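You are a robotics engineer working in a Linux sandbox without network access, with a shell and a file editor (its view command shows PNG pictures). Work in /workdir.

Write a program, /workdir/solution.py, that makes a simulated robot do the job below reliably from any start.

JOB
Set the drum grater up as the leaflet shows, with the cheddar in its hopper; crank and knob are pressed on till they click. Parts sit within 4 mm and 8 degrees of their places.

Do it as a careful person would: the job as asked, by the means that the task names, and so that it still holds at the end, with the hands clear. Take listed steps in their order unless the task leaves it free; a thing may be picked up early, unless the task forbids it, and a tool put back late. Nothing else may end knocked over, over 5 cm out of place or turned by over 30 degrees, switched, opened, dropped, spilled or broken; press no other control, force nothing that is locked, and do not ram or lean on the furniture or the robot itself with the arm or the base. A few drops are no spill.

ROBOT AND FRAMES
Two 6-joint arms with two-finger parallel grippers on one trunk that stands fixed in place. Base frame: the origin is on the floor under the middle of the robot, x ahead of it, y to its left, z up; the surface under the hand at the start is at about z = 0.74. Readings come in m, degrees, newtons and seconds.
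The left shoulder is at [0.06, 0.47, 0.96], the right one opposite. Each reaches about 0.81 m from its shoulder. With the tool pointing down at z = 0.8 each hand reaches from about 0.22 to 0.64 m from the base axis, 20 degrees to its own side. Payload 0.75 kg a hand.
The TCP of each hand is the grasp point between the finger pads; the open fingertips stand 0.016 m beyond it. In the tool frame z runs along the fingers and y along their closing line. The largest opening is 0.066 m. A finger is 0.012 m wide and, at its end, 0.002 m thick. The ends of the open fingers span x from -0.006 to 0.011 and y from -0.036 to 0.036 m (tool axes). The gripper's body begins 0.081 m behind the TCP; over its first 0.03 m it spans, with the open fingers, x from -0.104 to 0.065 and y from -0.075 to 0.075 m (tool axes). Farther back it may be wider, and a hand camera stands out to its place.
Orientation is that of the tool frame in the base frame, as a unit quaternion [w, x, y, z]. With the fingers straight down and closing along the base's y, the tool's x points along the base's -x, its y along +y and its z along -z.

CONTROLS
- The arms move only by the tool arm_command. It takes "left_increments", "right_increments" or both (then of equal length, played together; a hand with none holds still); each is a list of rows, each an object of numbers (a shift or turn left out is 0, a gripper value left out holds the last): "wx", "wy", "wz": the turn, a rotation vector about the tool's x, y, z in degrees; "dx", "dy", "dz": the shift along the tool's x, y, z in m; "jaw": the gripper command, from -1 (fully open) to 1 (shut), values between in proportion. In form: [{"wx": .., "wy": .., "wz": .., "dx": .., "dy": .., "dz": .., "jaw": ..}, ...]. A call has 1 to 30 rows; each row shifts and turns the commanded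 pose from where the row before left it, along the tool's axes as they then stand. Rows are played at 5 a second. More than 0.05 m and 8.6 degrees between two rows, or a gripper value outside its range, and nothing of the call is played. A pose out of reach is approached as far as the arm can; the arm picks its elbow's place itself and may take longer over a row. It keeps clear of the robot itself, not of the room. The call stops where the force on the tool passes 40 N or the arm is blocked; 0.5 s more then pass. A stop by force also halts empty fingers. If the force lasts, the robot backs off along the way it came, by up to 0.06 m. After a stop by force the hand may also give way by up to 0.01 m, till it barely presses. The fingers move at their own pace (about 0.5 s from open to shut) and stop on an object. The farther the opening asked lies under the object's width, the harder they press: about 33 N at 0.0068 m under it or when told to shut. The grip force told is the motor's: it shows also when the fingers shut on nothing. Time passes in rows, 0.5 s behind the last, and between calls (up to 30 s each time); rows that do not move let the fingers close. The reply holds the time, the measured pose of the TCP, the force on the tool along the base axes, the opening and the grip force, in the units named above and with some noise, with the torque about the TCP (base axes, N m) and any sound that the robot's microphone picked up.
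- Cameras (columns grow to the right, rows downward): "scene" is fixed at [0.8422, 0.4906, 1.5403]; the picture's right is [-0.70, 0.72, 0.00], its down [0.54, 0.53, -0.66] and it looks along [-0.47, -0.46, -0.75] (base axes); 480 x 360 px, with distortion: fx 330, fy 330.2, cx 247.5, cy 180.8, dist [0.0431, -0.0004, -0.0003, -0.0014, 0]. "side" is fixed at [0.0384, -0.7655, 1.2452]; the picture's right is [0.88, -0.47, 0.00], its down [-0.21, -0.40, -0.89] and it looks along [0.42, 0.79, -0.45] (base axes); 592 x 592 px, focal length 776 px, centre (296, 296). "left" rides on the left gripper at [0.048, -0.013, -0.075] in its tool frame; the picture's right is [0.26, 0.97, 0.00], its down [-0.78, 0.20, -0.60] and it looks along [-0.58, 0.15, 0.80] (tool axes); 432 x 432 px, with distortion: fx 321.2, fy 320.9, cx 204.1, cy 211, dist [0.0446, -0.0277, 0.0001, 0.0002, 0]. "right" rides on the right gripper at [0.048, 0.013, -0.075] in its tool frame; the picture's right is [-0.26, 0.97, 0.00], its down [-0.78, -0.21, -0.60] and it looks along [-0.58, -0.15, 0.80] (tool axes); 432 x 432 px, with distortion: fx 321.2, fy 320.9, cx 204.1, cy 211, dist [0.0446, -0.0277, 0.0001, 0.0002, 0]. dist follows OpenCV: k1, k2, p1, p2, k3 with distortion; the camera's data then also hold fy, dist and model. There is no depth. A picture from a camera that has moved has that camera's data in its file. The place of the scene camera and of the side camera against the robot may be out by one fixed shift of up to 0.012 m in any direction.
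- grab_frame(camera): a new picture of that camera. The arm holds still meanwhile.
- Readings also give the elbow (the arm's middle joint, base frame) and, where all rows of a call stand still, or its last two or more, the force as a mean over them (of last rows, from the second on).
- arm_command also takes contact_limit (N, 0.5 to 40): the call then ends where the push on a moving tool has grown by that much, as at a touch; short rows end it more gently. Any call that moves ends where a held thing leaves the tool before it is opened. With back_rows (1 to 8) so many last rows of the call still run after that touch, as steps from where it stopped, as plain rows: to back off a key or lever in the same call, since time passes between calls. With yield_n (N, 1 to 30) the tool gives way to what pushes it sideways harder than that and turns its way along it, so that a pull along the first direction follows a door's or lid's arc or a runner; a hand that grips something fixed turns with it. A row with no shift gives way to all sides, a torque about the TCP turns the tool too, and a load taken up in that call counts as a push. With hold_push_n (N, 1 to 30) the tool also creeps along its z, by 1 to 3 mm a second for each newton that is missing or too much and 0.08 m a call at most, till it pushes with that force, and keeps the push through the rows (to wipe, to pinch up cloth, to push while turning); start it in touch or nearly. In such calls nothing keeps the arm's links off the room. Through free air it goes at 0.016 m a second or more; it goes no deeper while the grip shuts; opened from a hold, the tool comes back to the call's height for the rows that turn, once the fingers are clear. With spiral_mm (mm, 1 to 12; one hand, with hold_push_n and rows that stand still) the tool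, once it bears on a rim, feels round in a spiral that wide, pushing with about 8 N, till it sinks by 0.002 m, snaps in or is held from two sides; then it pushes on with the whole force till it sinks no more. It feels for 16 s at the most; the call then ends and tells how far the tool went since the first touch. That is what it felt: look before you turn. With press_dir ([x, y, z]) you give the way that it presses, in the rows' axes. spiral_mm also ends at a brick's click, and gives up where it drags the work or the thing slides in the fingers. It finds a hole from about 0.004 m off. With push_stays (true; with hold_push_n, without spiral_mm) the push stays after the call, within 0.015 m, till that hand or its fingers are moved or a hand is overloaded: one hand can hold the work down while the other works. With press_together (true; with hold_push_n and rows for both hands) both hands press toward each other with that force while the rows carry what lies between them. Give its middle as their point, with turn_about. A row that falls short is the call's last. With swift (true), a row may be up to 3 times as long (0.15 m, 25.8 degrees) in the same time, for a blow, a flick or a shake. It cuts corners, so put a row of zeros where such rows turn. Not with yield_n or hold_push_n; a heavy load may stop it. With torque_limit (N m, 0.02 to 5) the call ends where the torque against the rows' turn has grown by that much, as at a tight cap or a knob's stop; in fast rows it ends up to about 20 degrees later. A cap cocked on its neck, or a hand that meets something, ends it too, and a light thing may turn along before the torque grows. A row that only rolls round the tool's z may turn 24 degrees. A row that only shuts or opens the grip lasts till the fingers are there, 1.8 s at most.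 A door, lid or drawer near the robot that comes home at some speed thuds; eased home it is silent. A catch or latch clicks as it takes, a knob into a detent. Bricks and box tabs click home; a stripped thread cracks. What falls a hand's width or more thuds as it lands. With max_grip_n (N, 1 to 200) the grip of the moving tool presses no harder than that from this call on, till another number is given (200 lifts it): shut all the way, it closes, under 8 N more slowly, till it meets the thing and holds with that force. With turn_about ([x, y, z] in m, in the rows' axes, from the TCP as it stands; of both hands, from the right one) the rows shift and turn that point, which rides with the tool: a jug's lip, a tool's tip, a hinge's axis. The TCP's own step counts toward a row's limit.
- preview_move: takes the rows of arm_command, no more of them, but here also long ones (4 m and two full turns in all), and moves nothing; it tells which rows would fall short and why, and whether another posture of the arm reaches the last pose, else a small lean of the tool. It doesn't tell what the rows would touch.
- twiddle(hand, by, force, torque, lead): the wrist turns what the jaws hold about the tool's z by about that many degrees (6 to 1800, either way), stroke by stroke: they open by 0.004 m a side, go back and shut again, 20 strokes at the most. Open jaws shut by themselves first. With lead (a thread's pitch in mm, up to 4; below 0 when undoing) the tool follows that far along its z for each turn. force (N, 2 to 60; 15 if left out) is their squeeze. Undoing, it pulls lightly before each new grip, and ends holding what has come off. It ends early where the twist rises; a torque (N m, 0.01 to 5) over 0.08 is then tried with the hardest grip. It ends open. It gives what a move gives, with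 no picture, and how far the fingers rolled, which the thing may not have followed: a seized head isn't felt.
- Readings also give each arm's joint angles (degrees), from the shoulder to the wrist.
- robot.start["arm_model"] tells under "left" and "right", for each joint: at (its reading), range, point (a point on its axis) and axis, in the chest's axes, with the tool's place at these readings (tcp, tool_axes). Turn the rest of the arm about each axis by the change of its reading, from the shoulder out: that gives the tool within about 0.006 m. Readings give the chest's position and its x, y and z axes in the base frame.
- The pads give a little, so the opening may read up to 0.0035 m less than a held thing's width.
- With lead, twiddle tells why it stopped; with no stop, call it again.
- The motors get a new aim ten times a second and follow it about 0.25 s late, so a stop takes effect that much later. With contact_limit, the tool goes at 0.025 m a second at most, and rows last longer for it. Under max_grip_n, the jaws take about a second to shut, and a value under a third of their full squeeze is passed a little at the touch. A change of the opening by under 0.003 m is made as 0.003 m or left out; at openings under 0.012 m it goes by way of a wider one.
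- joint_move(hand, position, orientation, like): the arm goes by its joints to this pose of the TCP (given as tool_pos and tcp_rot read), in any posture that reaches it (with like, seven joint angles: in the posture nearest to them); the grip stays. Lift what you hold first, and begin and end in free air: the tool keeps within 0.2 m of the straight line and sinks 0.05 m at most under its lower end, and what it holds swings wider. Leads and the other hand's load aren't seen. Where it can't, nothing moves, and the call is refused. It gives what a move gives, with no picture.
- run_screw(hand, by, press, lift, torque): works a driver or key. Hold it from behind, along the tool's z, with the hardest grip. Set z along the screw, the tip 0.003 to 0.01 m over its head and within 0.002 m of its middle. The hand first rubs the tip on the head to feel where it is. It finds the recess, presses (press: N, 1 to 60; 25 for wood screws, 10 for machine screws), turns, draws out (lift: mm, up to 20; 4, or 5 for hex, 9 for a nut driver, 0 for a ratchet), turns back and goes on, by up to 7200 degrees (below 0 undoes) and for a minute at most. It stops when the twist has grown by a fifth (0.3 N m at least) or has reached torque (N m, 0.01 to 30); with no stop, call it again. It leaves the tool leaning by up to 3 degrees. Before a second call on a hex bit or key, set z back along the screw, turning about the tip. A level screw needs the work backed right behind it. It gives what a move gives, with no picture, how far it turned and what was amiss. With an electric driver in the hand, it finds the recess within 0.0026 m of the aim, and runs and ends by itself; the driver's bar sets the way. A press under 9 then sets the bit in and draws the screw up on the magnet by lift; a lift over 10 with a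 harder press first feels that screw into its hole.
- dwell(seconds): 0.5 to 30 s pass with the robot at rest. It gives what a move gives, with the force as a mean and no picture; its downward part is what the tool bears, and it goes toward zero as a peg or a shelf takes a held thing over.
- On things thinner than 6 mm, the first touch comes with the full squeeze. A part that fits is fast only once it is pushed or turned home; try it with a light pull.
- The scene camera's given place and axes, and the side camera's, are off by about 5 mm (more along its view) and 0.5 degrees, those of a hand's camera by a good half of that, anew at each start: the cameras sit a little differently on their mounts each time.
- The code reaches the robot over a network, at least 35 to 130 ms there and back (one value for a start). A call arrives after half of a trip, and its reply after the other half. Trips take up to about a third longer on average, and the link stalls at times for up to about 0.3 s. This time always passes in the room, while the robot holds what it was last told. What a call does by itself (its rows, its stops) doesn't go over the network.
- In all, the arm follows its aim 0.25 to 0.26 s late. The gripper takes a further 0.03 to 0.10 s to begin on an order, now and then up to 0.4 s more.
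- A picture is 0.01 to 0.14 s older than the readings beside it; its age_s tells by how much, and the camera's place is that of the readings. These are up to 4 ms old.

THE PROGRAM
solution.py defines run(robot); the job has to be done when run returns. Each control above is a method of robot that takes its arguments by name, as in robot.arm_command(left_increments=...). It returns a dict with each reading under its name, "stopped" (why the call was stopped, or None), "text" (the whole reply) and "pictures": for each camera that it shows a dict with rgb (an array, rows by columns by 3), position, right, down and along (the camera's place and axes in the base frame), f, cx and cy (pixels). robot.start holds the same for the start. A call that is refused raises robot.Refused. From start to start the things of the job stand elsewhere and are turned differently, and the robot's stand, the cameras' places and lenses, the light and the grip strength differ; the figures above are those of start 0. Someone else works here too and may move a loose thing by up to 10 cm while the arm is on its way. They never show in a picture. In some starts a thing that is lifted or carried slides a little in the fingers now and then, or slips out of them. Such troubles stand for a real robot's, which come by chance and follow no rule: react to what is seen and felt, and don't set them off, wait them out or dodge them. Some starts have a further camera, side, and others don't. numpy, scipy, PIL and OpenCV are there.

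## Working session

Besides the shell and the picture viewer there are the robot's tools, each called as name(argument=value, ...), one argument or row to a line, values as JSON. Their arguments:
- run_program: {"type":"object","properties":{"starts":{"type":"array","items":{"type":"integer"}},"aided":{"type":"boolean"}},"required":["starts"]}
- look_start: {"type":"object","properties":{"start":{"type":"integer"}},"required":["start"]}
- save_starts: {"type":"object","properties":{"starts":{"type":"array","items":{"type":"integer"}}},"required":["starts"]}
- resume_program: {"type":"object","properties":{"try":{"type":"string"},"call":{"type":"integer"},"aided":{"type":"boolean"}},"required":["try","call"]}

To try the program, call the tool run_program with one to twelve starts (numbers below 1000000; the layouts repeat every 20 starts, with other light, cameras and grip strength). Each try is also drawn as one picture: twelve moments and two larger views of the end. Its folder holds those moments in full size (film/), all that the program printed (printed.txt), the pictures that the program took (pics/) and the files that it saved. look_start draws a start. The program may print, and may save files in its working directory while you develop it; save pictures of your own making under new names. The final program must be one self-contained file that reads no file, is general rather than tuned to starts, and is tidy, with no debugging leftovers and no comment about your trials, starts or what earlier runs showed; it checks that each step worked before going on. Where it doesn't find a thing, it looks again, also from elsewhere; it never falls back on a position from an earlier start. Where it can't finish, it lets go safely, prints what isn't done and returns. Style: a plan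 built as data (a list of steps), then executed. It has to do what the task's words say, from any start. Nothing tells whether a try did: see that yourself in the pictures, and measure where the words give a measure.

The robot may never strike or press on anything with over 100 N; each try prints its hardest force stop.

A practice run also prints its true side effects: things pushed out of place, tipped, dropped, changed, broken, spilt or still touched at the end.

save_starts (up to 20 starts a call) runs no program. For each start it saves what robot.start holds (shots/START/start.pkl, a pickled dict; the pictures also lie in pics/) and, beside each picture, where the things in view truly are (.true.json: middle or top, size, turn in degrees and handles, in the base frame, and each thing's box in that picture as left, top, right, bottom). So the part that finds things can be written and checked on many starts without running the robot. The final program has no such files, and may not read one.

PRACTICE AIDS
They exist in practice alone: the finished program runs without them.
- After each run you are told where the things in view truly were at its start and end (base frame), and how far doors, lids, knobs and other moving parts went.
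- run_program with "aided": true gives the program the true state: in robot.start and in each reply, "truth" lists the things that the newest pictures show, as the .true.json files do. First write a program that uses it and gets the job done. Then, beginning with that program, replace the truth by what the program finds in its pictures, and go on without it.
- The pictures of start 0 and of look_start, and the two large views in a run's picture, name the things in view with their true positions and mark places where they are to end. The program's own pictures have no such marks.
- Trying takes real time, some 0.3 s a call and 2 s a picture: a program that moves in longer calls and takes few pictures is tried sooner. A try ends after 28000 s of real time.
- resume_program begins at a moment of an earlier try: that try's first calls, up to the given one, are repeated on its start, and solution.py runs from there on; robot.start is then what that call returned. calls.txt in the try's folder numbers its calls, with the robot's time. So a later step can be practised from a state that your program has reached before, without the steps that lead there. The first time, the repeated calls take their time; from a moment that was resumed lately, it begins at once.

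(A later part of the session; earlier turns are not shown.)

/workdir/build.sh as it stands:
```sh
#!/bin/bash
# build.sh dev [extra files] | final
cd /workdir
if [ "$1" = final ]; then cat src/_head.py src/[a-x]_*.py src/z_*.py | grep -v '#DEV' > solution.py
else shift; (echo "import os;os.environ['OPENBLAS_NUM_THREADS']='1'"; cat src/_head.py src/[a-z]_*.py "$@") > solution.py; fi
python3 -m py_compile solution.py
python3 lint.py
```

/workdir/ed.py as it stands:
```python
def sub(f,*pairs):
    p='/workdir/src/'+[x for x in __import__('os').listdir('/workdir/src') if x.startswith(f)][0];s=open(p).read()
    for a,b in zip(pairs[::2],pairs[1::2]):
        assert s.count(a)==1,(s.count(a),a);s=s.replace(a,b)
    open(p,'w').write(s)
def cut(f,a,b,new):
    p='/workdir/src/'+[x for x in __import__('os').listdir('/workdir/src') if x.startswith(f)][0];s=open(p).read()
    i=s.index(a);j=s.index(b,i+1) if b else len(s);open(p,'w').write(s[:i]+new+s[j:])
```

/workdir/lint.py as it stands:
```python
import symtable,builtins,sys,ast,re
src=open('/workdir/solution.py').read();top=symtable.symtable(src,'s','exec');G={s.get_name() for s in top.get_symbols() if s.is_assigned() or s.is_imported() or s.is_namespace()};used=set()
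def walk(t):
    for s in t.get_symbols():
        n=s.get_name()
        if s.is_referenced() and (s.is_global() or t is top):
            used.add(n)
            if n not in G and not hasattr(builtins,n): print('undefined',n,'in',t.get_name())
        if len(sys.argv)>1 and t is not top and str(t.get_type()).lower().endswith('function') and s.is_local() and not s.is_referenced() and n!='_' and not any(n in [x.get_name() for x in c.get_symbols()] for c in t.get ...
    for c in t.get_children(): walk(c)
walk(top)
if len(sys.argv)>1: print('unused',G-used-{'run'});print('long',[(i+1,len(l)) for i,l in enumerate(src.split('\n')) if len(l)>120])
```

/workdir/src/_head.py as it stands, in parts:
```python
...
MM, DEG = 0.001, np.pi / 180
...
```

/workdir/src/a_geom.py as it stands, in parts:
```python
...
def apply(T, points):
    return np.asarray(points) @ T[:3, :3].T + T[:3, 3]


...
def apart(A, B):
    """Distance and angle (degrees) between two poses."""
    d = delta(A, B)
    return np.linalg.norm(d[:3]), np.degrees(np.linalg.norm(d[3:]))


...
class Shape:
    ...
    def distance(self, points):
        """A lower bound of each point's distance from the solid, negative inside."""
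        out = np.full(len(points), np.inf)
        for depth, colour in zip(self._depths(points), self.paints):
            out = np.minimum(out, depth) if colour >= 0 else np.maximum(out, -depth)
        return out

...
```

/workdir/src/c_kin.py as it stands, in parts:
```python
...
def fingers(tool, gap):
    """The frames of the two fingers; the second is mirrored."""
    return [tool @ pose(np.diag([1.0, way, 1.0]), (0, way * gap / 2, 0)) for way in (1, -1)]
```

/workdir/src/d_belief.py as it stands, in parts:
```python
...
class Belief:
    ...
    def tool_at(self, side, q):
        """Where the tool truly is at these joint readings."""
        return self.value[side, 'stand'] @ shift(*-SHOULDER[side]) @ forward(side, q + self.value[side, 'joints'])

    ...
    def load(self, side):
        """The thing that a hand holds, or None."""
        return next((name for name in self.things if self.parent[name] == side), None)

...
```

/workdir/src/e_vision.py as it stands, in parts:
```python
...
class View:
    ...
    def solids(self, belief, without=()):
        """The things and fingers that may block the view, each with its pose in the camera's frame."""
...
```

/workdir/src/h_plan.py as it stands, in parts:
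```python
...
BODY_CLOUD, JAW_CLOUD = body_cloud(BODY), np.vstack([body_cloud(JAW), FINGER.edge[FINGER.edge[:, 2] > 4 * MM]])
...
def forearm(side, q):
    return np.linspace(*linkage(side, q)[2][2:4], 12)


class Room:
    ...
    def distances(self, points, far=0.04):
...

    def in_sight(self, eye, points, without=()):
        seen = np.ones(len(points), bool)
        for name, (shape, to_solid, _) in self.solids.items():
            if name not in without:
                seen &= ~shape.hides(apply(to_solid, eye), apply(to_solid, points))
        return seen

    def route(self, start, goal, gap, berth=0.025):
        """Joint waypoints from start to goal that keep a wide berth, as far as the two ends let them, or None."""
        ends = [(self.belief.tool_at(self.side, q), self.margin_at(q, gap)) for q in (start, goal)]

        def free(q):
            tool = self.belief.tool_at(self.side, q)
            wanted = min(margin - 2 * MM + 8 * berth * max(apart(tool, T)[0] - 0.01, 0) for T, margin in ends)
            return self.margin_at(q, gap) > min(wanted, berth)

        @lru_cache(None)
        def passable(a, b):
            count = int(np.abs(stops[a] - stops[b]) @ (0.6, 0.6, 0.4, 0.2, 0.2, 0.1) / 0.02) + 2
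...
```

```bash
cd /workdir && cat src/e_vision.py src/y_dev.py; grep -n "distances(\|margin(\|margin_at(" src/*.py | cut -c1-170
```

```text
# ---------------------------------------------------------------- pictures

# Typical colours of each paint, under a light in which the table shows as its first entry.
PALETTE = {
    TABLE: [(160, 140, 102), (138, 118, 83), (110, 88, 55)],
    WOOD: [(150, 107, 60), (175, 130, 77), (137, 99, 58), (135, 92, 48), (108, 76, 41), (75, 49, 21)],
    RED: [(133, 75, 58), (126, 54, 38), (121, 43, 28), (118, 37, 22), (107, 28, 13), (80, 22, 9), (57, 9, 3)],
    CREAM: [(178, 151, 101), (144, 117, 72), (102, 83, 50), (100, 76, 39), (91, 64, 27), (49, 35, 15)],
    ORANGE: [(198, 128, 42), (193, 128, 51), (160, 100, 30), (130, 77, 18), (104, 56, 7), (94, 53, 12)],
    BLUE: [(104, 103, 92), (78, 86, 84), (55, 70, 74), (36, 49, 54), (23, 31, 32), (55, 52, 42)],
    BLACK: [(74, 67, 54), (50, 43, 33), (36, 29, 20), (32, 21, 10), (22, 17, 10), (7, 5, 2)],
    STEEL: [(217, 207, 183), (131, 115, 85), (90, 69, 41), (77, 67, 49), (55, 46, 31), (30, 23, 13)],
    GLASS: [(132, 126, 102), (120, 111, 85), (102, 98, 77), (110, 96, 68), (112, 91, 59), (114, 89, 53)],
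    PAPER: [(180, 156, 115), (150, 128, 92), (126, 105, 73)],
}
TONE = np.array([[0, 5, 0], [22, -22, 0], [0, -18, 18]], np.float32)
CONTRAST = np.array([[1 / 3, 1 / 3, 1 / 3], [1.2, -1.2, 0], [0.5, 0.5, -1]], np.float32) * np.float32([1, 1.09, 1.33])
BINS, COARSE = 12, 3
MODEL_ERROR = np.diag(spread(0.2, 0.15) ** 2)


def tone(rgb):
    return np.log(np.asarray(rgb, np.float32) + 12) @ TONE.T


def unlikeness(tones, colours):
    """The squared distance from each tone to each of some colours."""
    colours = tone(colours)
    return (tones ** 2).sum(-1)[..., None] - 2 * tones @ colours.T + (colours ** 2).sum(1)


class View:
    """A hand camera's picture, with the postures of both arms at its time."""

    def __init__(self, side, picture, stances):
        self.side, self.camera, self.stances = side, (side, 'mount'), dict(stances)
        self.rgb = np.asarray(picture['rgb'])
        self.size = np.array(self.rgb.shape[1::-1])
        self.focal = np.array([picture['f'], picture.get('fy', picture['f'])])
        self.centre = np.array([picture['cx'], picture['cy']])
        self.lens = [float(k) for k in picture.get('dist', np.zeros(5))]
        self._ridges = {}

    def pixels(self, x, y, z):
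        k1, k2, p1, p2, k3 = self.lens
        z = np.maximum(z, 0.01)
        x, y = x / z, y / z
        r = np.minimum(x * x + y * y, 1.5)
        scale = 1 + r * (k1 + r * (k2 + r * k3)) + 2 * (p1 * y + p2 * x)
        (fx, fy), (cx, cy) = self.focal.tolist(), self.centre.tolist()
        return fx * (x * scale + p2 * r) + cx, fy * (y * scale + p1 * r) + cy

    def project(self, points):
        return np.column_stack(self.pixels(*points.T))

    def shows(self, uv, border=3):
        return np.all((uv > border) & (uv < self.size - 1 - border), axis=-1)

    def rays(self, uv):
        flat = cv2.undistortPoints(((uv - self.centre) / self.focal)[:, None], np.eye(3), np.array(self.lens))
        return unit(np.column_stack([flat[:, 0], np.ones(len(uv))]))

    @cached_property
    def grid(self):
        """The rays through a coarse grid of pixels."""
        u, v = np.meshgrid(*(np.arange(n // COARSE) * COARSE + (COARSE - 1) / 2 for n in self.size))
        return self.rays(np.column_stack([u.ravel(), v.ravel()]))

    @cached_property
    def slopes(self):
        """The colour gradients along the rows and the columns, in units of a faint edge."""
        image = cv2.GaussianBlur(self.rgb.astype(np.float32), (0, 0), 0.7) @ CONTRAST.T
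        du, dv = cv2.Scharr(image, -1, 1, 0) / 32, cv2.Scharr(image, -1, 0, 1) / 32
        grain = np.median(np.linalg.norm(du[::4, ::4], axis=2))
        faint = np.hypot(0.010 * (cv2.GaussianBlur(image[..., 0], (0, 0), 5) + 25), np.float32(grain))[..., None]
        return du / faint, dv / faint

    def ridges(self, width):
        """For each direction, how much nearer each pixel is to an edge than its surroundings are."""
        if not self._ridges:
            du, dv = self.slopes
            y, x = np.mgrid[-4:5, -4:5]
            ways = [(float(np.cos(a)), float(np.sin(a))) for a in np.arange(BINS) * np.pi / BINS]
            strengths = []
            for c, s in ways:
                kernel = np.exp(-(x * c + y * s) ** 2 / 0.6 - (y * c - x * s) ** 2 / 12)
                kernel[kernel < 0.1] = 0
                across = cv2.filter2D(cv2.addWeighted(du, c, dv, s, 0), -1, kernel / kernel.sum())
                strengths.append(cv2.transform(across * across, np.ones((1, 3))))
            strongest, thin = np.max(strengths, 0), []
            for (c, s), m in zip(ways, strengths):
                beside = [cv2.warpAffine(m, np.float32([[1, 0, d * c], [0, 1, d * s]]), m.shape[::-1]) for d in (1, -1)]
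                thin.append(((m >= np.maximum(*beside)) & (m > 0.7 * strongest)) * (120 * m / (m + 1)))
            self._ridges[0] = np.array(thin).astype(np.uint8)
        if width not in self._ridges:
            maps = []
            for grown in self._ridges[0]:
                near = grown
                for d in range(1, 2 * width + 1):
                    grown = cv2.dilate(grown, cv2.getStructuringElement(d % 2, (3, 3)))
                    near = np.maximum(near, cv2.convertScaleAbs(grown, alpha=np.exp(-d * d / 2 / width ** 2)))
                maps.append(near.astype(np.int8) - (cv2.blur(near, (16 * width + 9,) * 2) // 2).astype(np.int8))
            self._ridges[width] = np.array(maps)
        return self._ridges[width]

    def on_plane(self, camera, z, rays=None):
        """Where rays meet a level plane; those that do not meet it end far away."""
        rays = (self.grid if rays is None else rays) @ camera[:3, :3].T
        return camera[:3, 3] + rays * ((z - camera[2, 3]) / np.minimum(rays[:, 2:], -1e-3))

    def balance(self, camera, gain=None):
        """Takes the light's colour out, starting from a known gain if any, and rates each pixel for each paint."""
        small = cv2.resize(self.rgb.astype(np.float32), tuple(self.size // COARSE), interpolation=cv2.INTER_AREA)
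        small = small.reshape(-1, 3) + 1
        x, y, _ = self.on_plane(camera, TABLE_TOP).T
        sample = small[(x > 0.26) & (x < 0.6) & (np.abs(y) < 0.55) & (small[:, 1] > 55)][::5]
        usual = np.float32([PALETTE[TABLE][0], PALETTE[WOOD][0]])
        if gain is None:
            blueness = sample[:, 2] / sample[:, 0]
            low, high = np.percentile(np.r_[blueness, 1], (70, 90))
            gain = usual[0] / np.median(np.vstack([sample[(blueness > low) & (blueness < high)], usual[:1]]), 0)
        self.gain = np.float32(gain)
        for _ in range(4):
            misfit = unlikeness(tone(sample * self.gain), usual)
            weight = 1 / (1 + misfit.min(1) / 5) ** 2
            error = np.log(usual[misfit.argmin(1)] / (sample * gain))
            self.gain = np.float32(gain * np.exp(weight @ error / (weight.sum() + 100)))
        tones = tone(small * self.gain)
        self.misfit = np.array([np.minimum(unlikeness(tones, PALETTE[paint]).min(1), 40) for paint in sorted(PALETTE)])

    def solids(self, belief, without=()):
        """The things and fingers that may block the view, each with its pose in the camera's frame."""
        to_camera = inv(belief.pose(self.camera, self.stances))
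        solids = {name: (SHAPES[name], to_camera @ belief.pose(name, self.stances))
                  for name in belief.things if name not in without}
        for side, stance in self.stances.items():
            for k, T in enumerate(fingers(to_camera @ belief.pose(side, self.stances), stance.gap)):
                solids[side, k] = FINGER_HULL, T
        return solids

    def render(self, belief, without=()):
        """The depth and paint of what is known to show in each coarse pixel."""
        camera = belief.pose(self.camera, self.stances)
        ground = self.on_plane(camera, TABLE_TOP)
        depth = np.linalg.norm(ground - camera[:3, 3], axis=1)
        paint = np.where(belief.over_table(ground), TABLE, -1)
        for shape, T in self.solids(belief, without).values():
            distance, colour = shape.cast(inv(T)[:3, 3], self.grid @ T[:3, :3])
            nearer = (distance < depth) & (colour != GLASS) & (colour >= 0)
            depth[nearer], paint[nearer] = distance[nearer], colour[nearer]
        return (depth * self.grid[:, 2]).astype(np.float32), paint


class Trace:
    """A solid's visible edges in one view, each with the edges of the picture that it may be."""

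    def __init__(self, view, shape, T, blockers, width, index=None):
        index = shape.edges_from(inv(T)[:3, 3]) if index is None else index
        points = apply(T, shape.edge[index])
        uv = view.project(points)
        run = view.project(points + shape.along[index] @ T[:3, :3].T * shape.spacing) - uv
        length = np.linalg.norm(run, axis=1)
        keep = view.shows(uv) & (length > 0.3) & (points[:, 2] > 0.02)
        lifted = apply(T, shape.edge[index] + 0.3 * MM * shape.outward[index])
        for blocker, U in blockers:
            if blocker.paints[0] != GLASS and keep.any():
                keep[keep] = ~blocker.hides(inv(U)[:3, 3], apply(inv(U), lifted[keep]))
        self.width, self.weight, self.uv = width, np.minimum(length[keep], 10) / 15, uv[keep]
        self.pivot, self.own, self.match = apply(T, shape.middle), np.zeros(6), 0.0
        self.index = index[keep]  #DEV
        self.size = self.weight.sum() if keep.sum() > 4 else 0
        if self.size:
            points, normal = points[keep], unit(run[keep]) @ [[0, 1], [-1, 0]]
            pull = view.focal[0] / points[:, 2:] * np.c_[normal, -(normal * points[:, :2]).sum(1) / points[:, 2]]
            self.rows = np.hstack([pull, np.cross(points - self.pivot, pull)])
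            self.rows[:, 3:] -= shape.lathed * np.outer(self.rows[:, 3:] @ T[:3, 2], T[:3, 2])
            self._find_edges(view, normal, shape.line[index][keep])

    def _find_edges(self, view, normal, line):
        reach = int(2.5 * self.width + 3)
        steps = np.arange(-reach, reach + 1)
        at = (self.uv[:, None] + normal[:, None] * steps[:, None]).astype(np.float32)
        du, dv = (cv2.remap(slope, at, None, cv2.INTER_CUBIC) for slope in view.slopes)
        slope = du * normal[:, None, :1] + dv * normal[:, None, 1:]
        # Neighbours on one line are averaged, which quiets the grain.
        link = 0.7 * ((line[1:] == line[:-1]) & (np.linalg.norm(np.diff(self.uv, axis=0), axis=1) < 20))[:, None, None]
        total, count = slope.copy(), np.ones((len(slope), 1, 1))
        for here, there in ((np.s_[1:], np.s_[:-1]), (np.s_[:-1], np.s_[1:])):
            total[here] += link * slope[there]
            count[here] += link
        size = np.linalg.norm(total / count, axis=2)
        before, peak, after = size[:, :-2], size[:, 1:-1], size[:, 2:]
        place = steps[1:-1] + np.clip(0.5 * (after - before) / np.maximum(2 * peak - before - after, 1e-6), -1, 1)
        strength = ((peak > before) & (peak >= after)) * peak ** 2 / (peak ** 2 + 1.5)
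        best = np.argsort(-strength, 1)[:, :4]
        self.place, self.strength = np.take_along_axis(place, best, 1), np.take_along_axis(strength, best, 1)

    def equations(self, twist):
        """The normal equations for the solid's twist, the edges being assigned as they lie after this one."""
        miss = self.place - (self.rows @ (twist + self.own))[:, None]
        fit = self.strength * np.exp(-miss ** 2 / 2 / self.width ** 2)
        weight = self.weight / (fit.sum(1) + 0.1) / self.width ** 2
        H = self.rows.T @ (self.rows * (weight * fit.sum(1))[:, None])
        b = self.rows.T @ (weight * (fit * self.place).sum(1))
        soften = np.linalg.inv(np.eye(6) + H @ MODEL_ERROR)
        self.own, self.match = MODEL_ERROR @ soften @ (b - H @ twist), fit.max(1) @ self.weight / self.size
        return soften @ H, soften @ b


def traces_in(belief, view, names, width):
    """The traces of some things in a view; a hand's name stands for the outlines of its fingers."""
    solids, (camera, B) = view.solids(belief), belief.locate(view.camera, view.stances)
    for key, (shape, T) in solids.items():
        name, index = key if key in SHAPES else key[0], None
        x, y, z = np.abs(apply(T, shape.middle))
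        if name not in names or name == OTHER[view.side] or max(x, y) > 0.72 * z + 1.25 * shape.radius:
            continue
        if name in SIDES:
            shape, eye = FINGER, inv(T)[:3, 3]
            behind = 2 * (shape.edge + 0.1 * MM * shape.outward) - eye
            index = np.flatnonzero(~shape.hides(eye, behind) & (shape.edge[:, 2] > -19.9 * MM))
        trace = Trace(view, shape, T, [solid for other, solid in solids.items() if other != key], width, index)
        if trace.size:
            trace.name, trace.view = name, view
            trace.strength **= 20 if name in SIDES else 1
            trace.chain = adjoint(inv(camera @ shift(*trace.pivot))) @ (belief.locate(name, view.stances)[1] - B)
            yield trace


def refine(belief, views, names, widths=(2.5, 1.5, 1), learn=True):
    """Fits the edges of some things to the views; returns how well each matches and how much of it shows."""
    total = np.zeros(len(belief.cov))
    for width in widths:
        traces = [trace for view in views for trace in traces_in(belief, view, names, width)]
        step = np.zeros(len(total))
        for _ in range(6):
            information, pull = np.zeros_like(belief.cov), np.zeros(len(total))
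            for trace in traces:
                H, b = trace.equations(trace.chain @ step)
                information += trace.chain.T @ (H @ trace.chain)
                pull += trace.chain.T @ b
            step = np.linalg.solve(np.eye(len(total)) + belief.cov @ information,
                                   belief.cov @ (pull + information @ total)) - total
        belief.correct(step)
        total += step
    if learn:
        belief.sharpen(information)
    sizes = {name: sum(t.size for t in traces if t.name == name) for name in names}
    return {name: (sum(t.match * t.size for t in traces if t.name == name) / max(size, 1e-9), size)
            for name, size in sizes.items()}


VERB=[True];PRIOR=[None]
def say(*a):
    if VERB[0]==2:
        with open('log.txt','a') as f: print(' '.join(map(str,a)).replace('np.float64','').replace('np.int32','').replace('np.int64',''),file=f)
    elif VERB[0]: print(*a)
def overlay(b,v,sc=1.5,names=None):
    im=cv2.resize((255*np.clip(v.rgb[:,:,::-1]/210.,0,1)**.8).astype(np.uint8),None,fx=sc,fy=sc,interpolation=cv2.INTER_CUBIC)
    for t in traces_in(b,v,b.things+[v.side] if names is None else names,1):
        for x,y in (t.uv+0.5)*sc-0.5: cv2.circle(im,(int(x*16),int(y*16)),8,(0,255,0),-1,cv2.LINE_AA,4)
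    return im[::-1,::-1].copy()
def align(b,TR):
    ns=[n for n in b.things if n in TR and n not in('leaflet',) and b.carrier(n) is None]
    A=np.array([middle(n,b.pose(n))[:2] for n in ns]);B=np.array([TR[n]['centre'][:2] for n in ns])
    x=least_squares(lambda x:np.r_[((A-[.4,0])@hinge(2,x[2])[:2,:2].T+[.4,0]+x[:2]-B).ravel(),x[2]*0.01],np.r_[np.median(B-A,0),0],loss='cauchy',f_scale=.001).x
    return shift(x[0],x[1],0)@about(np.array([.4,0,0]),hinge(2,x[2]))
import pickle,time
np.set_printoptions(suppress=True,linewidth=200,precision=2)
NM={'grater base':'base','grater post':'post','grater barrel':'barrel','grating drum':'drum','grater hopper':'hopper','cheddar block':'cheddar','grater pusher':'pusher','small blue bowl':'bowl','grater crank':'crank','grater knob':'knob','grater leaflet':'leaflet'}
def tname(t): return NM.get(t['name']) or ('left board' if t['size'][2]>0.015 else 'right board')
T0=time.time();DEV=dict(calls=0,truth={},t=0)
def dev_log(*a):
    with open('log.pk','ab') as f: pickle.dump(a,f)
def dev_sent(rig,orders,last,reply,options):
    DEV['t']=reply['time_s'];DEV['grip']={h:reply[h+'_grasp_force'] for h in SIDES}
    if last:
        for h in orders: a=rig.arms[h];dev_log('sent',DEV['calls'],h,orders[h],a.told,None,a.q,options,{k:v for k,v in reply.items() if k not in('pictures','truth')})
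    extra=[l for l in reply['text'].split('\n') if l and not l.startswith(('left_','right_','left joints','right joints','time_s','chest','truth','stops so far'))]
    extra=[l for l in extra if not l.lower().startswith(('played','all rows'))]
    if reply['stopped'] or extra: say('  !!',DEV['calls'],reply['stopped'],' / '.join(extra)[:400])
def dev_look(rig,side,q): dev_log('look',DEV['calls'],side,q,rig.arms[side].q)
class Spy:
    def __init__(s,r): s.r=r;s.start=r.start;s.Refused=r.Refused
    def __getattr__(s,k):
        def f(**kw):
            o=getattr(s.r,k)(**kw);DEV['calls']+=1
            if k=='grab_frame' and o.get('truth'): DEV['truth'].update({tname(t):t for t in o['truth']})
            return o
        return f
def dev_views(b,views,tag,names=None):
    n=f"{DEV['calls']:03d}_{tag.replace(' ','')}";cv2.imwrite(n+'.jpg',np.hstack([overlay(b,v,1.5,names) for v in views]))
    pickle.dump(({**b.__dict__,'prior':PRIOR[0] and PRIOR[0].__dict__,'W':DEV.get('W')},[dict(side=v.side,rgb=v.rgb,f=v.focal[0],fy=v.focal[1],cx=v.centre[0],cy=v.centre[1],dist=v.lens,gain=v.gain,st={h:tuple(x) for h,x in v.stances.items()}) for v in views],DEV['truth']),open(n+'.pk','wb'))
def dev_err(b,names):
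    TR=DEV['truth']
    if not TR: return ''
    W=DEV.get('W',np.eye(4))
    return ' '.join(f"{n}{((middle(n,W@b.pose(n))-TR[n]['centre'])*1000).round(1)} tilt {np.degrees(np.arccos(np.clip(b.pose(n)[2,2],-1,1))):.1f}/{TR[n]['tilt']}" for n in names if n in TR and n in b)
def dev_roll(b):
    if 'drum' not in b: return
    T=b.pose('drum');t=DEV['truth'].get('drum');mine=(np.degrees(np.arctan2(T[2,0],T[2,1]))+45)%90-45
    if not t: return round(mine,1)
    h=np.diff(t['foot_top_z'])[0]-0.107*abs(np.cos(np.radians(t['tilt'])));return round(mine,1),round(np.degrees(np.arcsin(np.clip((h/.056)**2-1,0,1)))/2)
def dev_score(rig):
    if not DEV['truth']: return
    rig.robot.grab_frame(camera='scene');TR=DEV['truth'];nom={'base':np.eye(4)};out=[]
    B=pose(rot(2,TR['base']['yaw']),(*TR['base']['centre'][:2],.74));B=min((B,B@pose(rot(2,180))),key=lambda B:apart(B,rig.belief.pose('base'))[1])
    for n,s in SEATS.items():
        nom[n]=nom[s.on]@s.pose;d=(apply(inv(B),TR[n]['centre'])-middle(n,nom[n]))*1000
        out.append(f"{n} {d[0]:.0f},{d[1]:.0f},{d[2]:.0f}"+(f" y{(TR[n]['yaw']-TR['base']['yaw']+45)%90-45:.0f}" if n in('post','barrel','hopper','cheddar','pusher') else '')+(f" t{TR[n]['tilt']}" if (TR[n]['tilt']+1)%90>2 else ''))
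    say('SCORE base',TR['base']['yaw'],' | '.join(out),'roll',dev_roll(rig.belief),rig.clicked)
import copyreg
for c_ in (Stance,Grasp): copyreg.pickle(c_,lambda s:(tuple,(tuple(s),)))
def dev_save(rig,tag):
    pickle.dump((DEV,tag,rig.belief.__dict__,{h:a.__dict__ for h,a in rig.arms.items()},{k:v for k,v in rig.__dict__.items() if k not in('robot','belief','arms','views')}),open(f"state_{DEV['calls']:03d}.pk",'wb'));say('== state',tag,'call',DEV['calls'],'t',DEV['t'],'cpu',round(time.process_time()),'wall',round(time.time()-T0))
def dev_load(rig):
    import os
    rig.robot=Spy(rig.robot);VERB[0]=2;cv2.setNumThreads(1)
    if rig.robot.start['time_s']<1: return 0
    d,tag,b,a,r=pickle.load(open(open('/workdir/resume.txt').read().strip(),'rb'));DEV.update(d);rig.belief.__dict__.update(b);rig.__dict__.update(r)
    rig.belief.stances={h:Stance(*s) for h,s in b['stances'].items()}
    rig.grasps={h:Grasp(*g) for h,g in rig.grasps.items()}
    for h in a: rig.arms[h].__dict__.update(a[h])
    return tag
src/g_rig.py:162:        return Room(self.belief, side, (*self.belief.things, 'table', 'stand')).margin_at(q, OPEN) < berth
src/h_plan.py:47:    def distances(self, points, far=0.04):
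src/h_plan.py:57:    def margin(self, tool, gap):
src/h_plan.py:60:        return min(self.distances(jaws).min(), self.distances(apply(tool, BODY_CLOUD)).min() - 6 * MM)
src/h_plan.py:62:    def margin_at(self, q, gap):
src/h_plan.py:63:        return min(self.distances(forearm(self.side, q), 0.09).min() - 0.05,
src/h_plan.py:64:                   self.margin(self.belief.tool_at(self.side, q), gap))
src/h_plan.py:75:        ends = [(self.belief.tool_at(self.side, q), self.margin_at(q, gap)) for q in (start, goal)]
src/h_plan.py:80:            return self.margin_at(q, gap) > min(wanted, berth)
src/h_plan.py:146:        elif room.margin_at(q[k], gap if len(room.load) else OPEN) > 0.028:
src/i_grasp.py:84:                cost += tightness(min(room.margin(T, opening(grasp.width)) for T in tools))
src/i_grasp.py:96:    free = np.min([room.distances(np.c_[area, np.full(len(area), 0.77)], 0.15) - 0.035,
src/i_grasp.py:179:            margin = min(rooms[hand].margin(T, options[k].width),
src/i_grasp.py:180:                         *(rooms[hand].margin(U, gap) for U in (T, T @ shift(0, 0, -0.02), moved(T, lifts[place]))))
src/j_see.py:216:                    if Room(belief, side, [OTHER[side]]).margin_at(q, OPEN) > 0.02:
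src/k_hand.py:66:    fall = next(fall for fall in np.arange(0, 1, 2 * MM) if room.distances(cloud - Z * (fall + 3 * MM)).min() < -MM)
src/l_base.py:23:        if all(rooms[side].margin(U @ grasp.tool @ shift(0, 0, -back), opening(grasp.width)) > 6 * MM
src/z_main.py:48:            if Room(belief, side).margin_at(arm.q, arm.gap) < 0.012:
```

```bash
cd /workdir && cat > e.py <<'EOF'
from ed import *
cut('h_', "    def distances(self, points, far=0.04):", "    def in_sight(", '''    def distances(self, points, far=0.04):
        """How far the points are from each obstacle."""
        out = np.full((len(self.solids) + 2, len(points)), far)
        for row, (shape, to_solid, centre) in zip(out, self.solids.values()):
            near = np.flatnonzero(((points - centre) ** 2).sum(1) < (shape.radius + far) ** 2)
            if len(near):
                row[near] = shape.distance(apply(to_solid, points[near]))
        out[-1] = points[:, 2] - self.floor
        if self.limb:
            out[-2] = self.limb.query(points, distance_upper_bound=0.14)[0] - 0.045
        return np.minimum(out, far)

    def margins(self, tool, gap):
        """The fingers' and the load's distance from each obstacle; the gripper's body has to keep further off."""
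        jaws = np.vstack([apply(T, JAW_CLOUD) for T in fingers(tool, gap)] + [apply(tool, self.load)])
        return np.minimum(self.distances(jaws).min(1), self.distances(apply(tool, BODY_CLOUD)).min(1) - 6 * MM)

    def margins_at(self, q, gap):
        return np.minimum(self.distances(forearm(self.side, q), 0.09).min(1) - 0.05,
                          self.margins(self.belief.tool_at(self.side, q), gap))

    def margin(self, tool, gap):
        return self.margins(tool, gap).min()

    def margin_at(self, q, gap):
        return self.margins_at(q, gap).min()

''')
sub('h_', '''        """Joint waypoints from start to goal that keep a wide berth, as far as the two ends let them, or None."""
        ends = [(self.belief.tool_at(self.side, q), self.margin_at(q, gap)) for q in (start, goal)]
''', '''        """Joint waypoints from start to goal, or None. They keep a wide berth, but near an end that is cramped."""
        ends = []
        for q in (start, goal):
            margins = self.margins_at(q, gap)
            ends.append((self.belief.tool_at(self.side, q), np.minimum(margins, max(margins.min(), 0.012)) - 2 * MM))
''', '''            wanted = min(margin - 2 * MM + 8 * berth * max(apart(tool, T)[0] - 0.01, 0) for T, margin in ends)
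            return self.margin_at(q, gap) > min(wanted, berth)
''', '''            wanted = np.min([margins + 8 * berth * max(apart(tool, T)[0] - 0.01, 0) for T, margins in ends], 0)
            return np.all(self.margins_at(q, gap) > np.minimum(wanted, berth))
''')
EOF
python3 e.py; cat ed.py; ./build.sh dev; sed -n 40,100p src/h_plan.py; python3 t40.py | sed -n '23,45p'
```

```text
def sub(f,*pairs):
    p='/workdir/src/'+[x for x in __import__('os').listdir('/workdir/src') if x.startswith(f)][0];s=open(p).read()
    for a,b in zip(pairs[::2],pairs[1::2]):
        assert s.count(a)==1,(s.count(a),a);s=s.replace(a,b)
    open(p,'w').write(s)
def cut(f,a,b,new):
    p='/workdir/src/'+[x for x in __import__('os').listdir('/workdir/src') if x.startswith(f)][0];s=open(p).read()
    i=s.index(a);j=s.index(b,i+1) if b else len(s);open(p,'w').write(s[:i]+new+s[j:])
            solids.update(enumerate([(BODY, T) for T in tools] + [(JAW, U) for T in tools for U in fingers(T, gap)]))
            self.limb = cKDTree(np.vstack([forearm(OTHER[side], q) for q in (q, *ahead)]))
        self.solids = {name: (shape, inv(T), apply(T, shape.middle)) for name, (shape, T) in solids.items()}
        held = [apply(inv(belief.pose(side)) @ belief.pose(name), SHAPES[name].edge[::3])
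                for name in belief.things if belief.carrier(name) == side and name not in without]
        self.load = np.vstack([np.zeros((0, 3))] + held)

    def distances(self, points, far=0.04):
        """How far the points are from each obstacle."""
        out = np.full((len(self.solids) + 2, len(points)), far)
        for row, (shape, to_solid, centre) in zip(out, self.solids.values()):
            near = np.flatnonzero(((points - centre) ** 2).sum(1) < (shape.radius + far) ** 2)
            if len(near):
                row[near] = shape.distance(apply(to_solid, points[near]))
        out[-1] = points[:, 2] - self.floor
        if self.limb:
            out[-2] = self.limb.query(points, distance_upper_bound=0.14)[0] - 0.045
        return np.minimum(out, far)

    def margins(self, tool, gap):
        """The fingers' and the load's distance from each obstacle; the gripper's body has to keep further off."""
        jaws = np.vstack([apply(T, JAW_CLOUD) for T in fingers(tool, gap)] + [apply(tool, self.load)])
        return np.minimum(self.distances(jaws).min(1), self.distances(apply(tool, BODY_CLOUD)).min(1) - 6 * MM)

    def margins_at(self, q, gap):
        return np.minimum(self.distances(forearm(self.side, q), 0.09).min(1) - 0.05,
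                          self.margins(self.belief.tool_at(self.side, q), gap))

    def margin(self, tool, gap):
        return self.margins(tool, gap).min()

    def margin_at(self, q, gap):
        return self.margins_at(q, gap).min()

    def in_sight(self, eye, points, without=()):
        seen = np.ones(len(points), bool)
        for name, (shape, to_solid, _) in self.solids.items():
            if name not in without:
                seen &= ~shape.hides(apply(to_solid, eye), apply(to_solid, points))
        return seen

    def route(self, start, goal, gap, berth=0.025):
        """Joint waypoints from start to goal, or None. They keep a wide berth, but near an end that is cramped."""
        ends = []
        for q in (start, goal):
            margins = self.margins_at(q, gap)
            ends.append((self.belief.tool_at(self.side, q), np.minimum(margins, max(margins.min(), 0.012)) - 2 * MM))

        def free(q):
            tool = self.belief.tool_at(self.side, q)
            wanted = np.min([margins + 8 * berth * max(apart(tool, T)[0] - 0.01, 0) for T, margins in ends], 0)
            return np.all(self.margins_at(q, gap) > np.minimum(wanted, berth))

        @lru_cache(None)
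        def passable(a, b):
            count = int(np.abs(stops[a] - stops[b]) @ (0.6, 0.6, 0.4, 0.2, 0.2, 0.1) / 0.02) + 2
            return all(map(free, RANDOM.permutation(np.linspace(stops[a], stops[b], count))))

        stops = [start, goal, HOME]
        if passable(0, 1):
            return [goal]
path [[  76.2   26.9   89.1 -103.7  107.   146.5]
 [  30.6   35.9   83.4  -32.2   78.9   62.5]
 [  34.5   43.3   79.7  -29.    72.2   65.6]]
31 [-16.9   3.   25.6  34.   34.   34.   34.   34.   34.   34.   34.   34.   34.   34.   34.   34.   34.   34.   34.   34.   34.   34.   34.   34.   34.   34.   34.   34.
  34.   34.   29.8]
path [[  86.6   30.2   84.  -102.7   89.8  110.3]
 [  47.    26.9   80.2  -50.5   76.4   53.9]
 [  34.5   43.3   79.7  -29.    72.2   65.6]]
26 [-17.4   3.1  21.4  19.2  14.8  12.2   8.7  22.9  34.   34.   34.   34.   34.   34.   34.   34.   34.   34.   34.   34.   34.   34.   34.   34.   34.   29.8]
path [[ 81.7  27.1  93.5 -99.9  86.5 123.1]
 [ 60.3  19.8  87.3 -54.1  76.3  94.1]
 [ 34.5  43.3  79.7 -29.   72.2  65.6]]
24 [-14.9  10.2  29.8  30.8  32.5  31.4  34.   34.   34.   34.   34.   34.   34.   34.   34.   34.   34.   34.   34.   34.   34.   34.   34.   29.8]
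path [[ 81.8  22.5  88.8 -99.5  79.7 137. ]
 [ 44.3  26.   80.2 -31.3  66.9  69.2]
 [ 34.5  43.3  79.7 -29.   72.2  65.6]]
27 [-13.9  11.9  27.4  31.   29.7  31.5  33.2  34.   34.   28.1  32.   30.6  27.7  25.8  27.6  30.4  31.6  34.   34.   34.   34.   34.   34.   34.   34.   34.   29.8]
path [[  77.1   33.    83.  -108.9  110.9  134.8]
 [  36.4   35.4   74.6  -27.2   84.5   60.9]
 [  34.5   43.3   79.7  -29.    72.2   65.6]]
32 [-18.1  -0.5  21.4  34.   34.   34.   34.   34.   34.   34.   34.   34.   34.   34.   34.   34.   34.   34.   34.   34.   34.   34.   34.   34.   34.   34.   34.   34.
  34.   34.   34.   29.8]
['base', 'bowl', 'post', 'barrel', 'drum', 'crank', 'knob', 'hopper', 'stand', 'table', 'left']
```

```bash
cd /workdir && cat mk.py; ls runs/032_start*/ | head -80 | tr '\n' ' '; ls -d runs/03*; grep -h "thud" runs/0[23]*/log.txt | cut -c1-200 | head -60
```

```text
import cv2,numpy as np,sys,glob
ims=[]
for a in sys.argv[2:]:
    if '_start' in a: run=a;continue
    im=cv2.imread(glob.glob(f'runs/{run}/{a}*.jpg')[0])
    ims+=[im[:,i:i+648] for i in range(0,im.shape[1],648)]
c=int(sys.argv[1]);ims+=[ims[0]*0]*(-len(ims)%c)
o=np.vstack([np.hstack(ims[i:i+c]) for i in range(0,len(ims),c)])
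s=min(1,1500/o.shape[1]);cv2.imwrite('v/a.png',cv2.resize(o,None,fx=s,fy=s,interpolation=cv2.INTER_AREA))
runs/032_start29/: 025_obs_base.jpg 025_obs_base.pk 045_base.jpg 045_base.pk 050_examine_bowl.jpg 050_examine_bowl.pk 053_obs_bowl.jpg 053_obs_bowl.pk 062_obs_bowl.jpg 062_obs_bowl.pk 066_obs_bowl.jpg 066_obs_bowl.pk 069_obs_bowl.jpg 069_obs_bowl.pk 077_obs_bowl.jpg 077_obs_bowl.pk 081_examine_post.jpg 081_examine_post.pk 083_obs_post.jpg 083_obs_post.pk 088_obs_post.jpg 088_obs_post.pk 093_obs_post.jpg 093_obs_post.pk 096_obs_post.jpg 096_obs_post.pk 106_obs_post.jpg 106_obs_post.pk 111_examine_barrel.jpg 111_examine_barrel.pk 113_obs_barrel.jpg 113_obs_barrel.pk 118_obs_barrel.jpg 118_obs_barrel.pk 123_obs_barrel.jpg 123_obs_barrel.pk 126_obs_barrel.jpg 126_obs_barrel.pk 134_obs_barrel.jpg 134_obs_barrel.pk 138_examine_drum.jpg 138_examine_drum.pk 141_shaft.jpg 141_shaft.pk 145_obs_drum.jpg 145_obs_drum.pk 151_obs_drum.jpg 151_obs_drum.pk 155_obs_drum.jpg 155_obs_drum.pk 158_obs_drum.jpg 158_obs_drum.pk 161_given.jpg 161_given.pk 164_obs_drum.jpg 164_obs_drum.pk 169_given.jpg 169_given.pk 172_given.jpg 172_given.pk 177_obs_drum.jpg 177_obs_drum.pk 181_examine_crank.jpg 181_examine_crank.pk 183_obs_crank.jpg 183_obs_crank.pk 188_obs_crank.jpg 188_obs_crank.pk 190_obs_crank.jpg 190_obs_crank.pk 199_examine_crank.jpg 199_examine_crank.pk 201_obs_crank.jpg 201_obs_crank.pk 206_obs_crank.jpg 206_obs_crank.pk 208_obs_crank.jpg 208_obs_crank.pk 217_examine_crank.jpg runs/030_start0
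runs/030_start1
runs/030_start19
runs/030_start3
runs/030_start4
runs/030_start9
runs/031_start22
runs/031_start24
runs/031_start25
runs/031_start26
runs/031_start27
runs/031_start28
runs/031_start31
runs/031_start35
runs/032_start29
runs/032_start30
runs/032_start32
runs/032_start33
runs/032_start34
runs/032_start36
runs/032_start37
runs/032_start44
runs/033_start100
runs/033_start101
runs/033_start102
runs/033_start103
runs/033_start104
runs/033_start105
runs/033_start106
runs/033_start107
runs/034_start106
runs/035_start106
```

```bash
cd /workdir && cat > e.py <<'EOF'
from ed import *
sub('i_', "0.77)], 0.15) - 0.035,", "0.77)], 0.15).min(0) - 0.035,")
EOF
python3 e.py; ./build.sh dev; ls runs/032_start29 | grep -v "jpg\|pk"; grep -H "heard" runs/03[012]*/log.txt | grep -v "click\|snap" | cut -c1-220 | head -40; cat t30.py; ls runs | head -50 | tr '\n' ' '
```

```text
calls.txt
film
film.png
log.txt
pics
printed.txt
solution.py
from dev import *
import glob
# zoomed crops with overlay: part x,y,z half side run:call...
part=sys.argv[1];p=np.array(eval(sys.argv[2]))*MM;half=float(sys.argv[3])*MM;ims=[]
for rc in sys.argv[5:]:
    run,c=rc.split(':');b,V,TR=loadpk(glob.glob(f'runs/{run}/{c}_*.pk')[0])
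    for v in V:
        if v.side[0] not in sys.argv[4]: continue
        T=b.pose(part,v.stances);C=b.pose(v.camera,v.stances);x=apply(inv(C),apply(T,p))
        u=v.project(x[None])[0];s=200/(half/x[2]*v.focal[0])
        im=(255*np.clip(v.rgb[:,:,::-1]/200.,0,1)**.6).astype(np.uint8)
        o=cv2.warpAffine(im,np.array([[s,0,200-s*u[0]],[0,s,200-s*u[1]]]),(400,400),flags=cv2.INTER_CUBIC)
        for t in traces_in(b,v,b.things,1):
            for X_,Y_ in (t.uv-u)*s+200: cv2.circle(o,(int(X_*16),int(Y_*16)),20,(0,255,0),-1,cv2.LINE_AA,4)
        o=o[::-1,::-1].copy();cv2.putText(o,rc[4:]+v.side[0],(5,20),0,.6,(255,255,0),1);ims.append(o)
while len(ims)%4: ims.append(ims[0]*0)
cv2.imwrite('v/a.png',np.vstack([np.hstack(ims[i:i+4]) for i in range(0,len(ims),4)]))
002_start0 003_start0 004_start15 004_start9 005_start15 005_start9 006_start3 007_start0 008_start0 008_start4 009_start1 009_start10 009_start11 009_start12 009_start13 009_start2 009_start3 009_start5 009_start6 009_start7 009_start8 009_start9 010_start14 010_start15 010_start16 010_start17 010_start18 010_start19 011_start15 012_start15 013_start15 014_start15 015_start15 016_start15 017_start15 018_start15 019_start15 020_start15 021_start15 022_start15 023_start0 023_start3 023_start4 023_start9 024_start0 024_start3 024_start4 024_start9 025_start1 025_start13 
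```

```bash
cd /workdir && grep -H "!!" runs/03[012]*/log.txt | grep -v "click\|snap" | cut -c1-220 | head -40; cat dev.py; python3 - <<'EOF'
import pickle,glob,re,collections
c=collections.Counter()
for f in glob.glob('runs/0[23]*/log.pk'):
    with open(f,'rb') as h:
        while True:
            try:a=pickle.load(h)
            except EOFError:break
            if a[0]=='sent':
                m=re.findall('heard:.*',a[-1]['text'])
                if m: c[m[0]]+=1
                if m and 'thud' in m[0]: print(f,a[1],a[2],m)
print(c)
EOF
```

```text
runs/030_start4/log.txt:  !! 55 stopped in row 3 (left hand): the held thing left the tool; the commanded pose is now the measured one stopped in row 3 (left hand): the held thing left the tool; the commanded pose is now
runs/031_start24/log.txt:  !! 424 stopped in row 9 (right hand): the held thing left the tool; the commanded pose is now the measured one stopped in row 9 (right hand): the held thing left the tool; the commanded pose is
runs/031_start25/log.txt:  !! 91 stopped in row 5 (right hand): the held thing left the tool; the commanded pose is now the measured one stopped in row 5 (right hand): the held thing left the tool; the commanded pose is 
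runs/032_start34/log.txt:  !! 119 stopped in row 8 (left hand): the held thing left the tool; the commanded pose is now the measured one stopped in row 8 (left hand): the held thing left the tool; the commanded pose is n
import glob,pickle,time,sys,os
os.environ['OPENBLAS_NUM_THREADS']='1'
for f in sorted(glob.glob('/workdir/src/*.py')): exec(compile(open(f).read(),f,'exec'))
cv2.setNumThreads(1)
np.set_printoptions(suppress=True,linewidth=200,precision=2)
NM={'grater base':'base','grater post':'post','grater barrel':'barrel','grating drum':'drum','grater hopper':'hopper','cheddar block':'cheddar','grater pusher':'pusher','small blue bowl':'bowl','grater crank':'crank','grater knob':'knob','grater leaflet':'leaflet'}
def tname(t): return NM.get(t['name']) or ('left board' if t['size'][2]>0.015 else 'right board')
def loadsv(s):
    b=Belief();V=[];home={h:inverse(h,pose(rot(1,180),(0.28,-SIDES[h]*0.5,1.05))) for h in SIDES}
    for h in SIDES: b.add((h,-1),np.eye(4),spread(.35,.1));b.stances[h]=Stance(home[h],0.066,(h,-1))
    for h in SIDES:
        for i in range(5):
            p=pickle.load(open(f'/workdir/sv/{s}/s{h[0]}{i}.pkl','rb'))['pic']
            C=frame(p['position'],p['along'],p['down']);b.add((h,i),np.eye(4),spread(.35,.1))
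            v=View(h,p,{**b.stances,h:Stance(inverse(h,C@inv(MOUNT[h])),0.066,(h,i))});v.balance(C);V.append(v)
    return b,V,{tname(t):t for t in pickle.load(open(f'/workdir/sv/{s}/start.pk','rb'))['truth']}

def loadlog(g):
    L=[];f=open(glob.glob(f'/workdir/runs/{g}*/log.pk')[0],'rb')
    while True:
        try:L.append(pickle.load(f))
        except EOFError:return L
def loadpk(f):
    d,vs,TR=pickle.load(open(f,'rb'));b=Belief();b.__dict__.update(d);b.stances={h:Stance(*s) for h,s in b.stances.items()};V=[]
    for p in vs:
        v=View(p['side'],p,{h:Stance(*s) for h,s in p['st'].items()});v.balance(b.pose(v.camera,v.stances),p['gain']);V.append(v)
    return b,V,TR

def loadstate(f):
    d,tag,bd,a,r=pickle.load(open(glob.glob(f)[0],'rb'));b=Belief();b.__dict__.update(bd);b.stances={h:Stance(*s) for h,s in b.stances.items()};DEV.update(d);return b
Counter({'heard: snap': 128})
```

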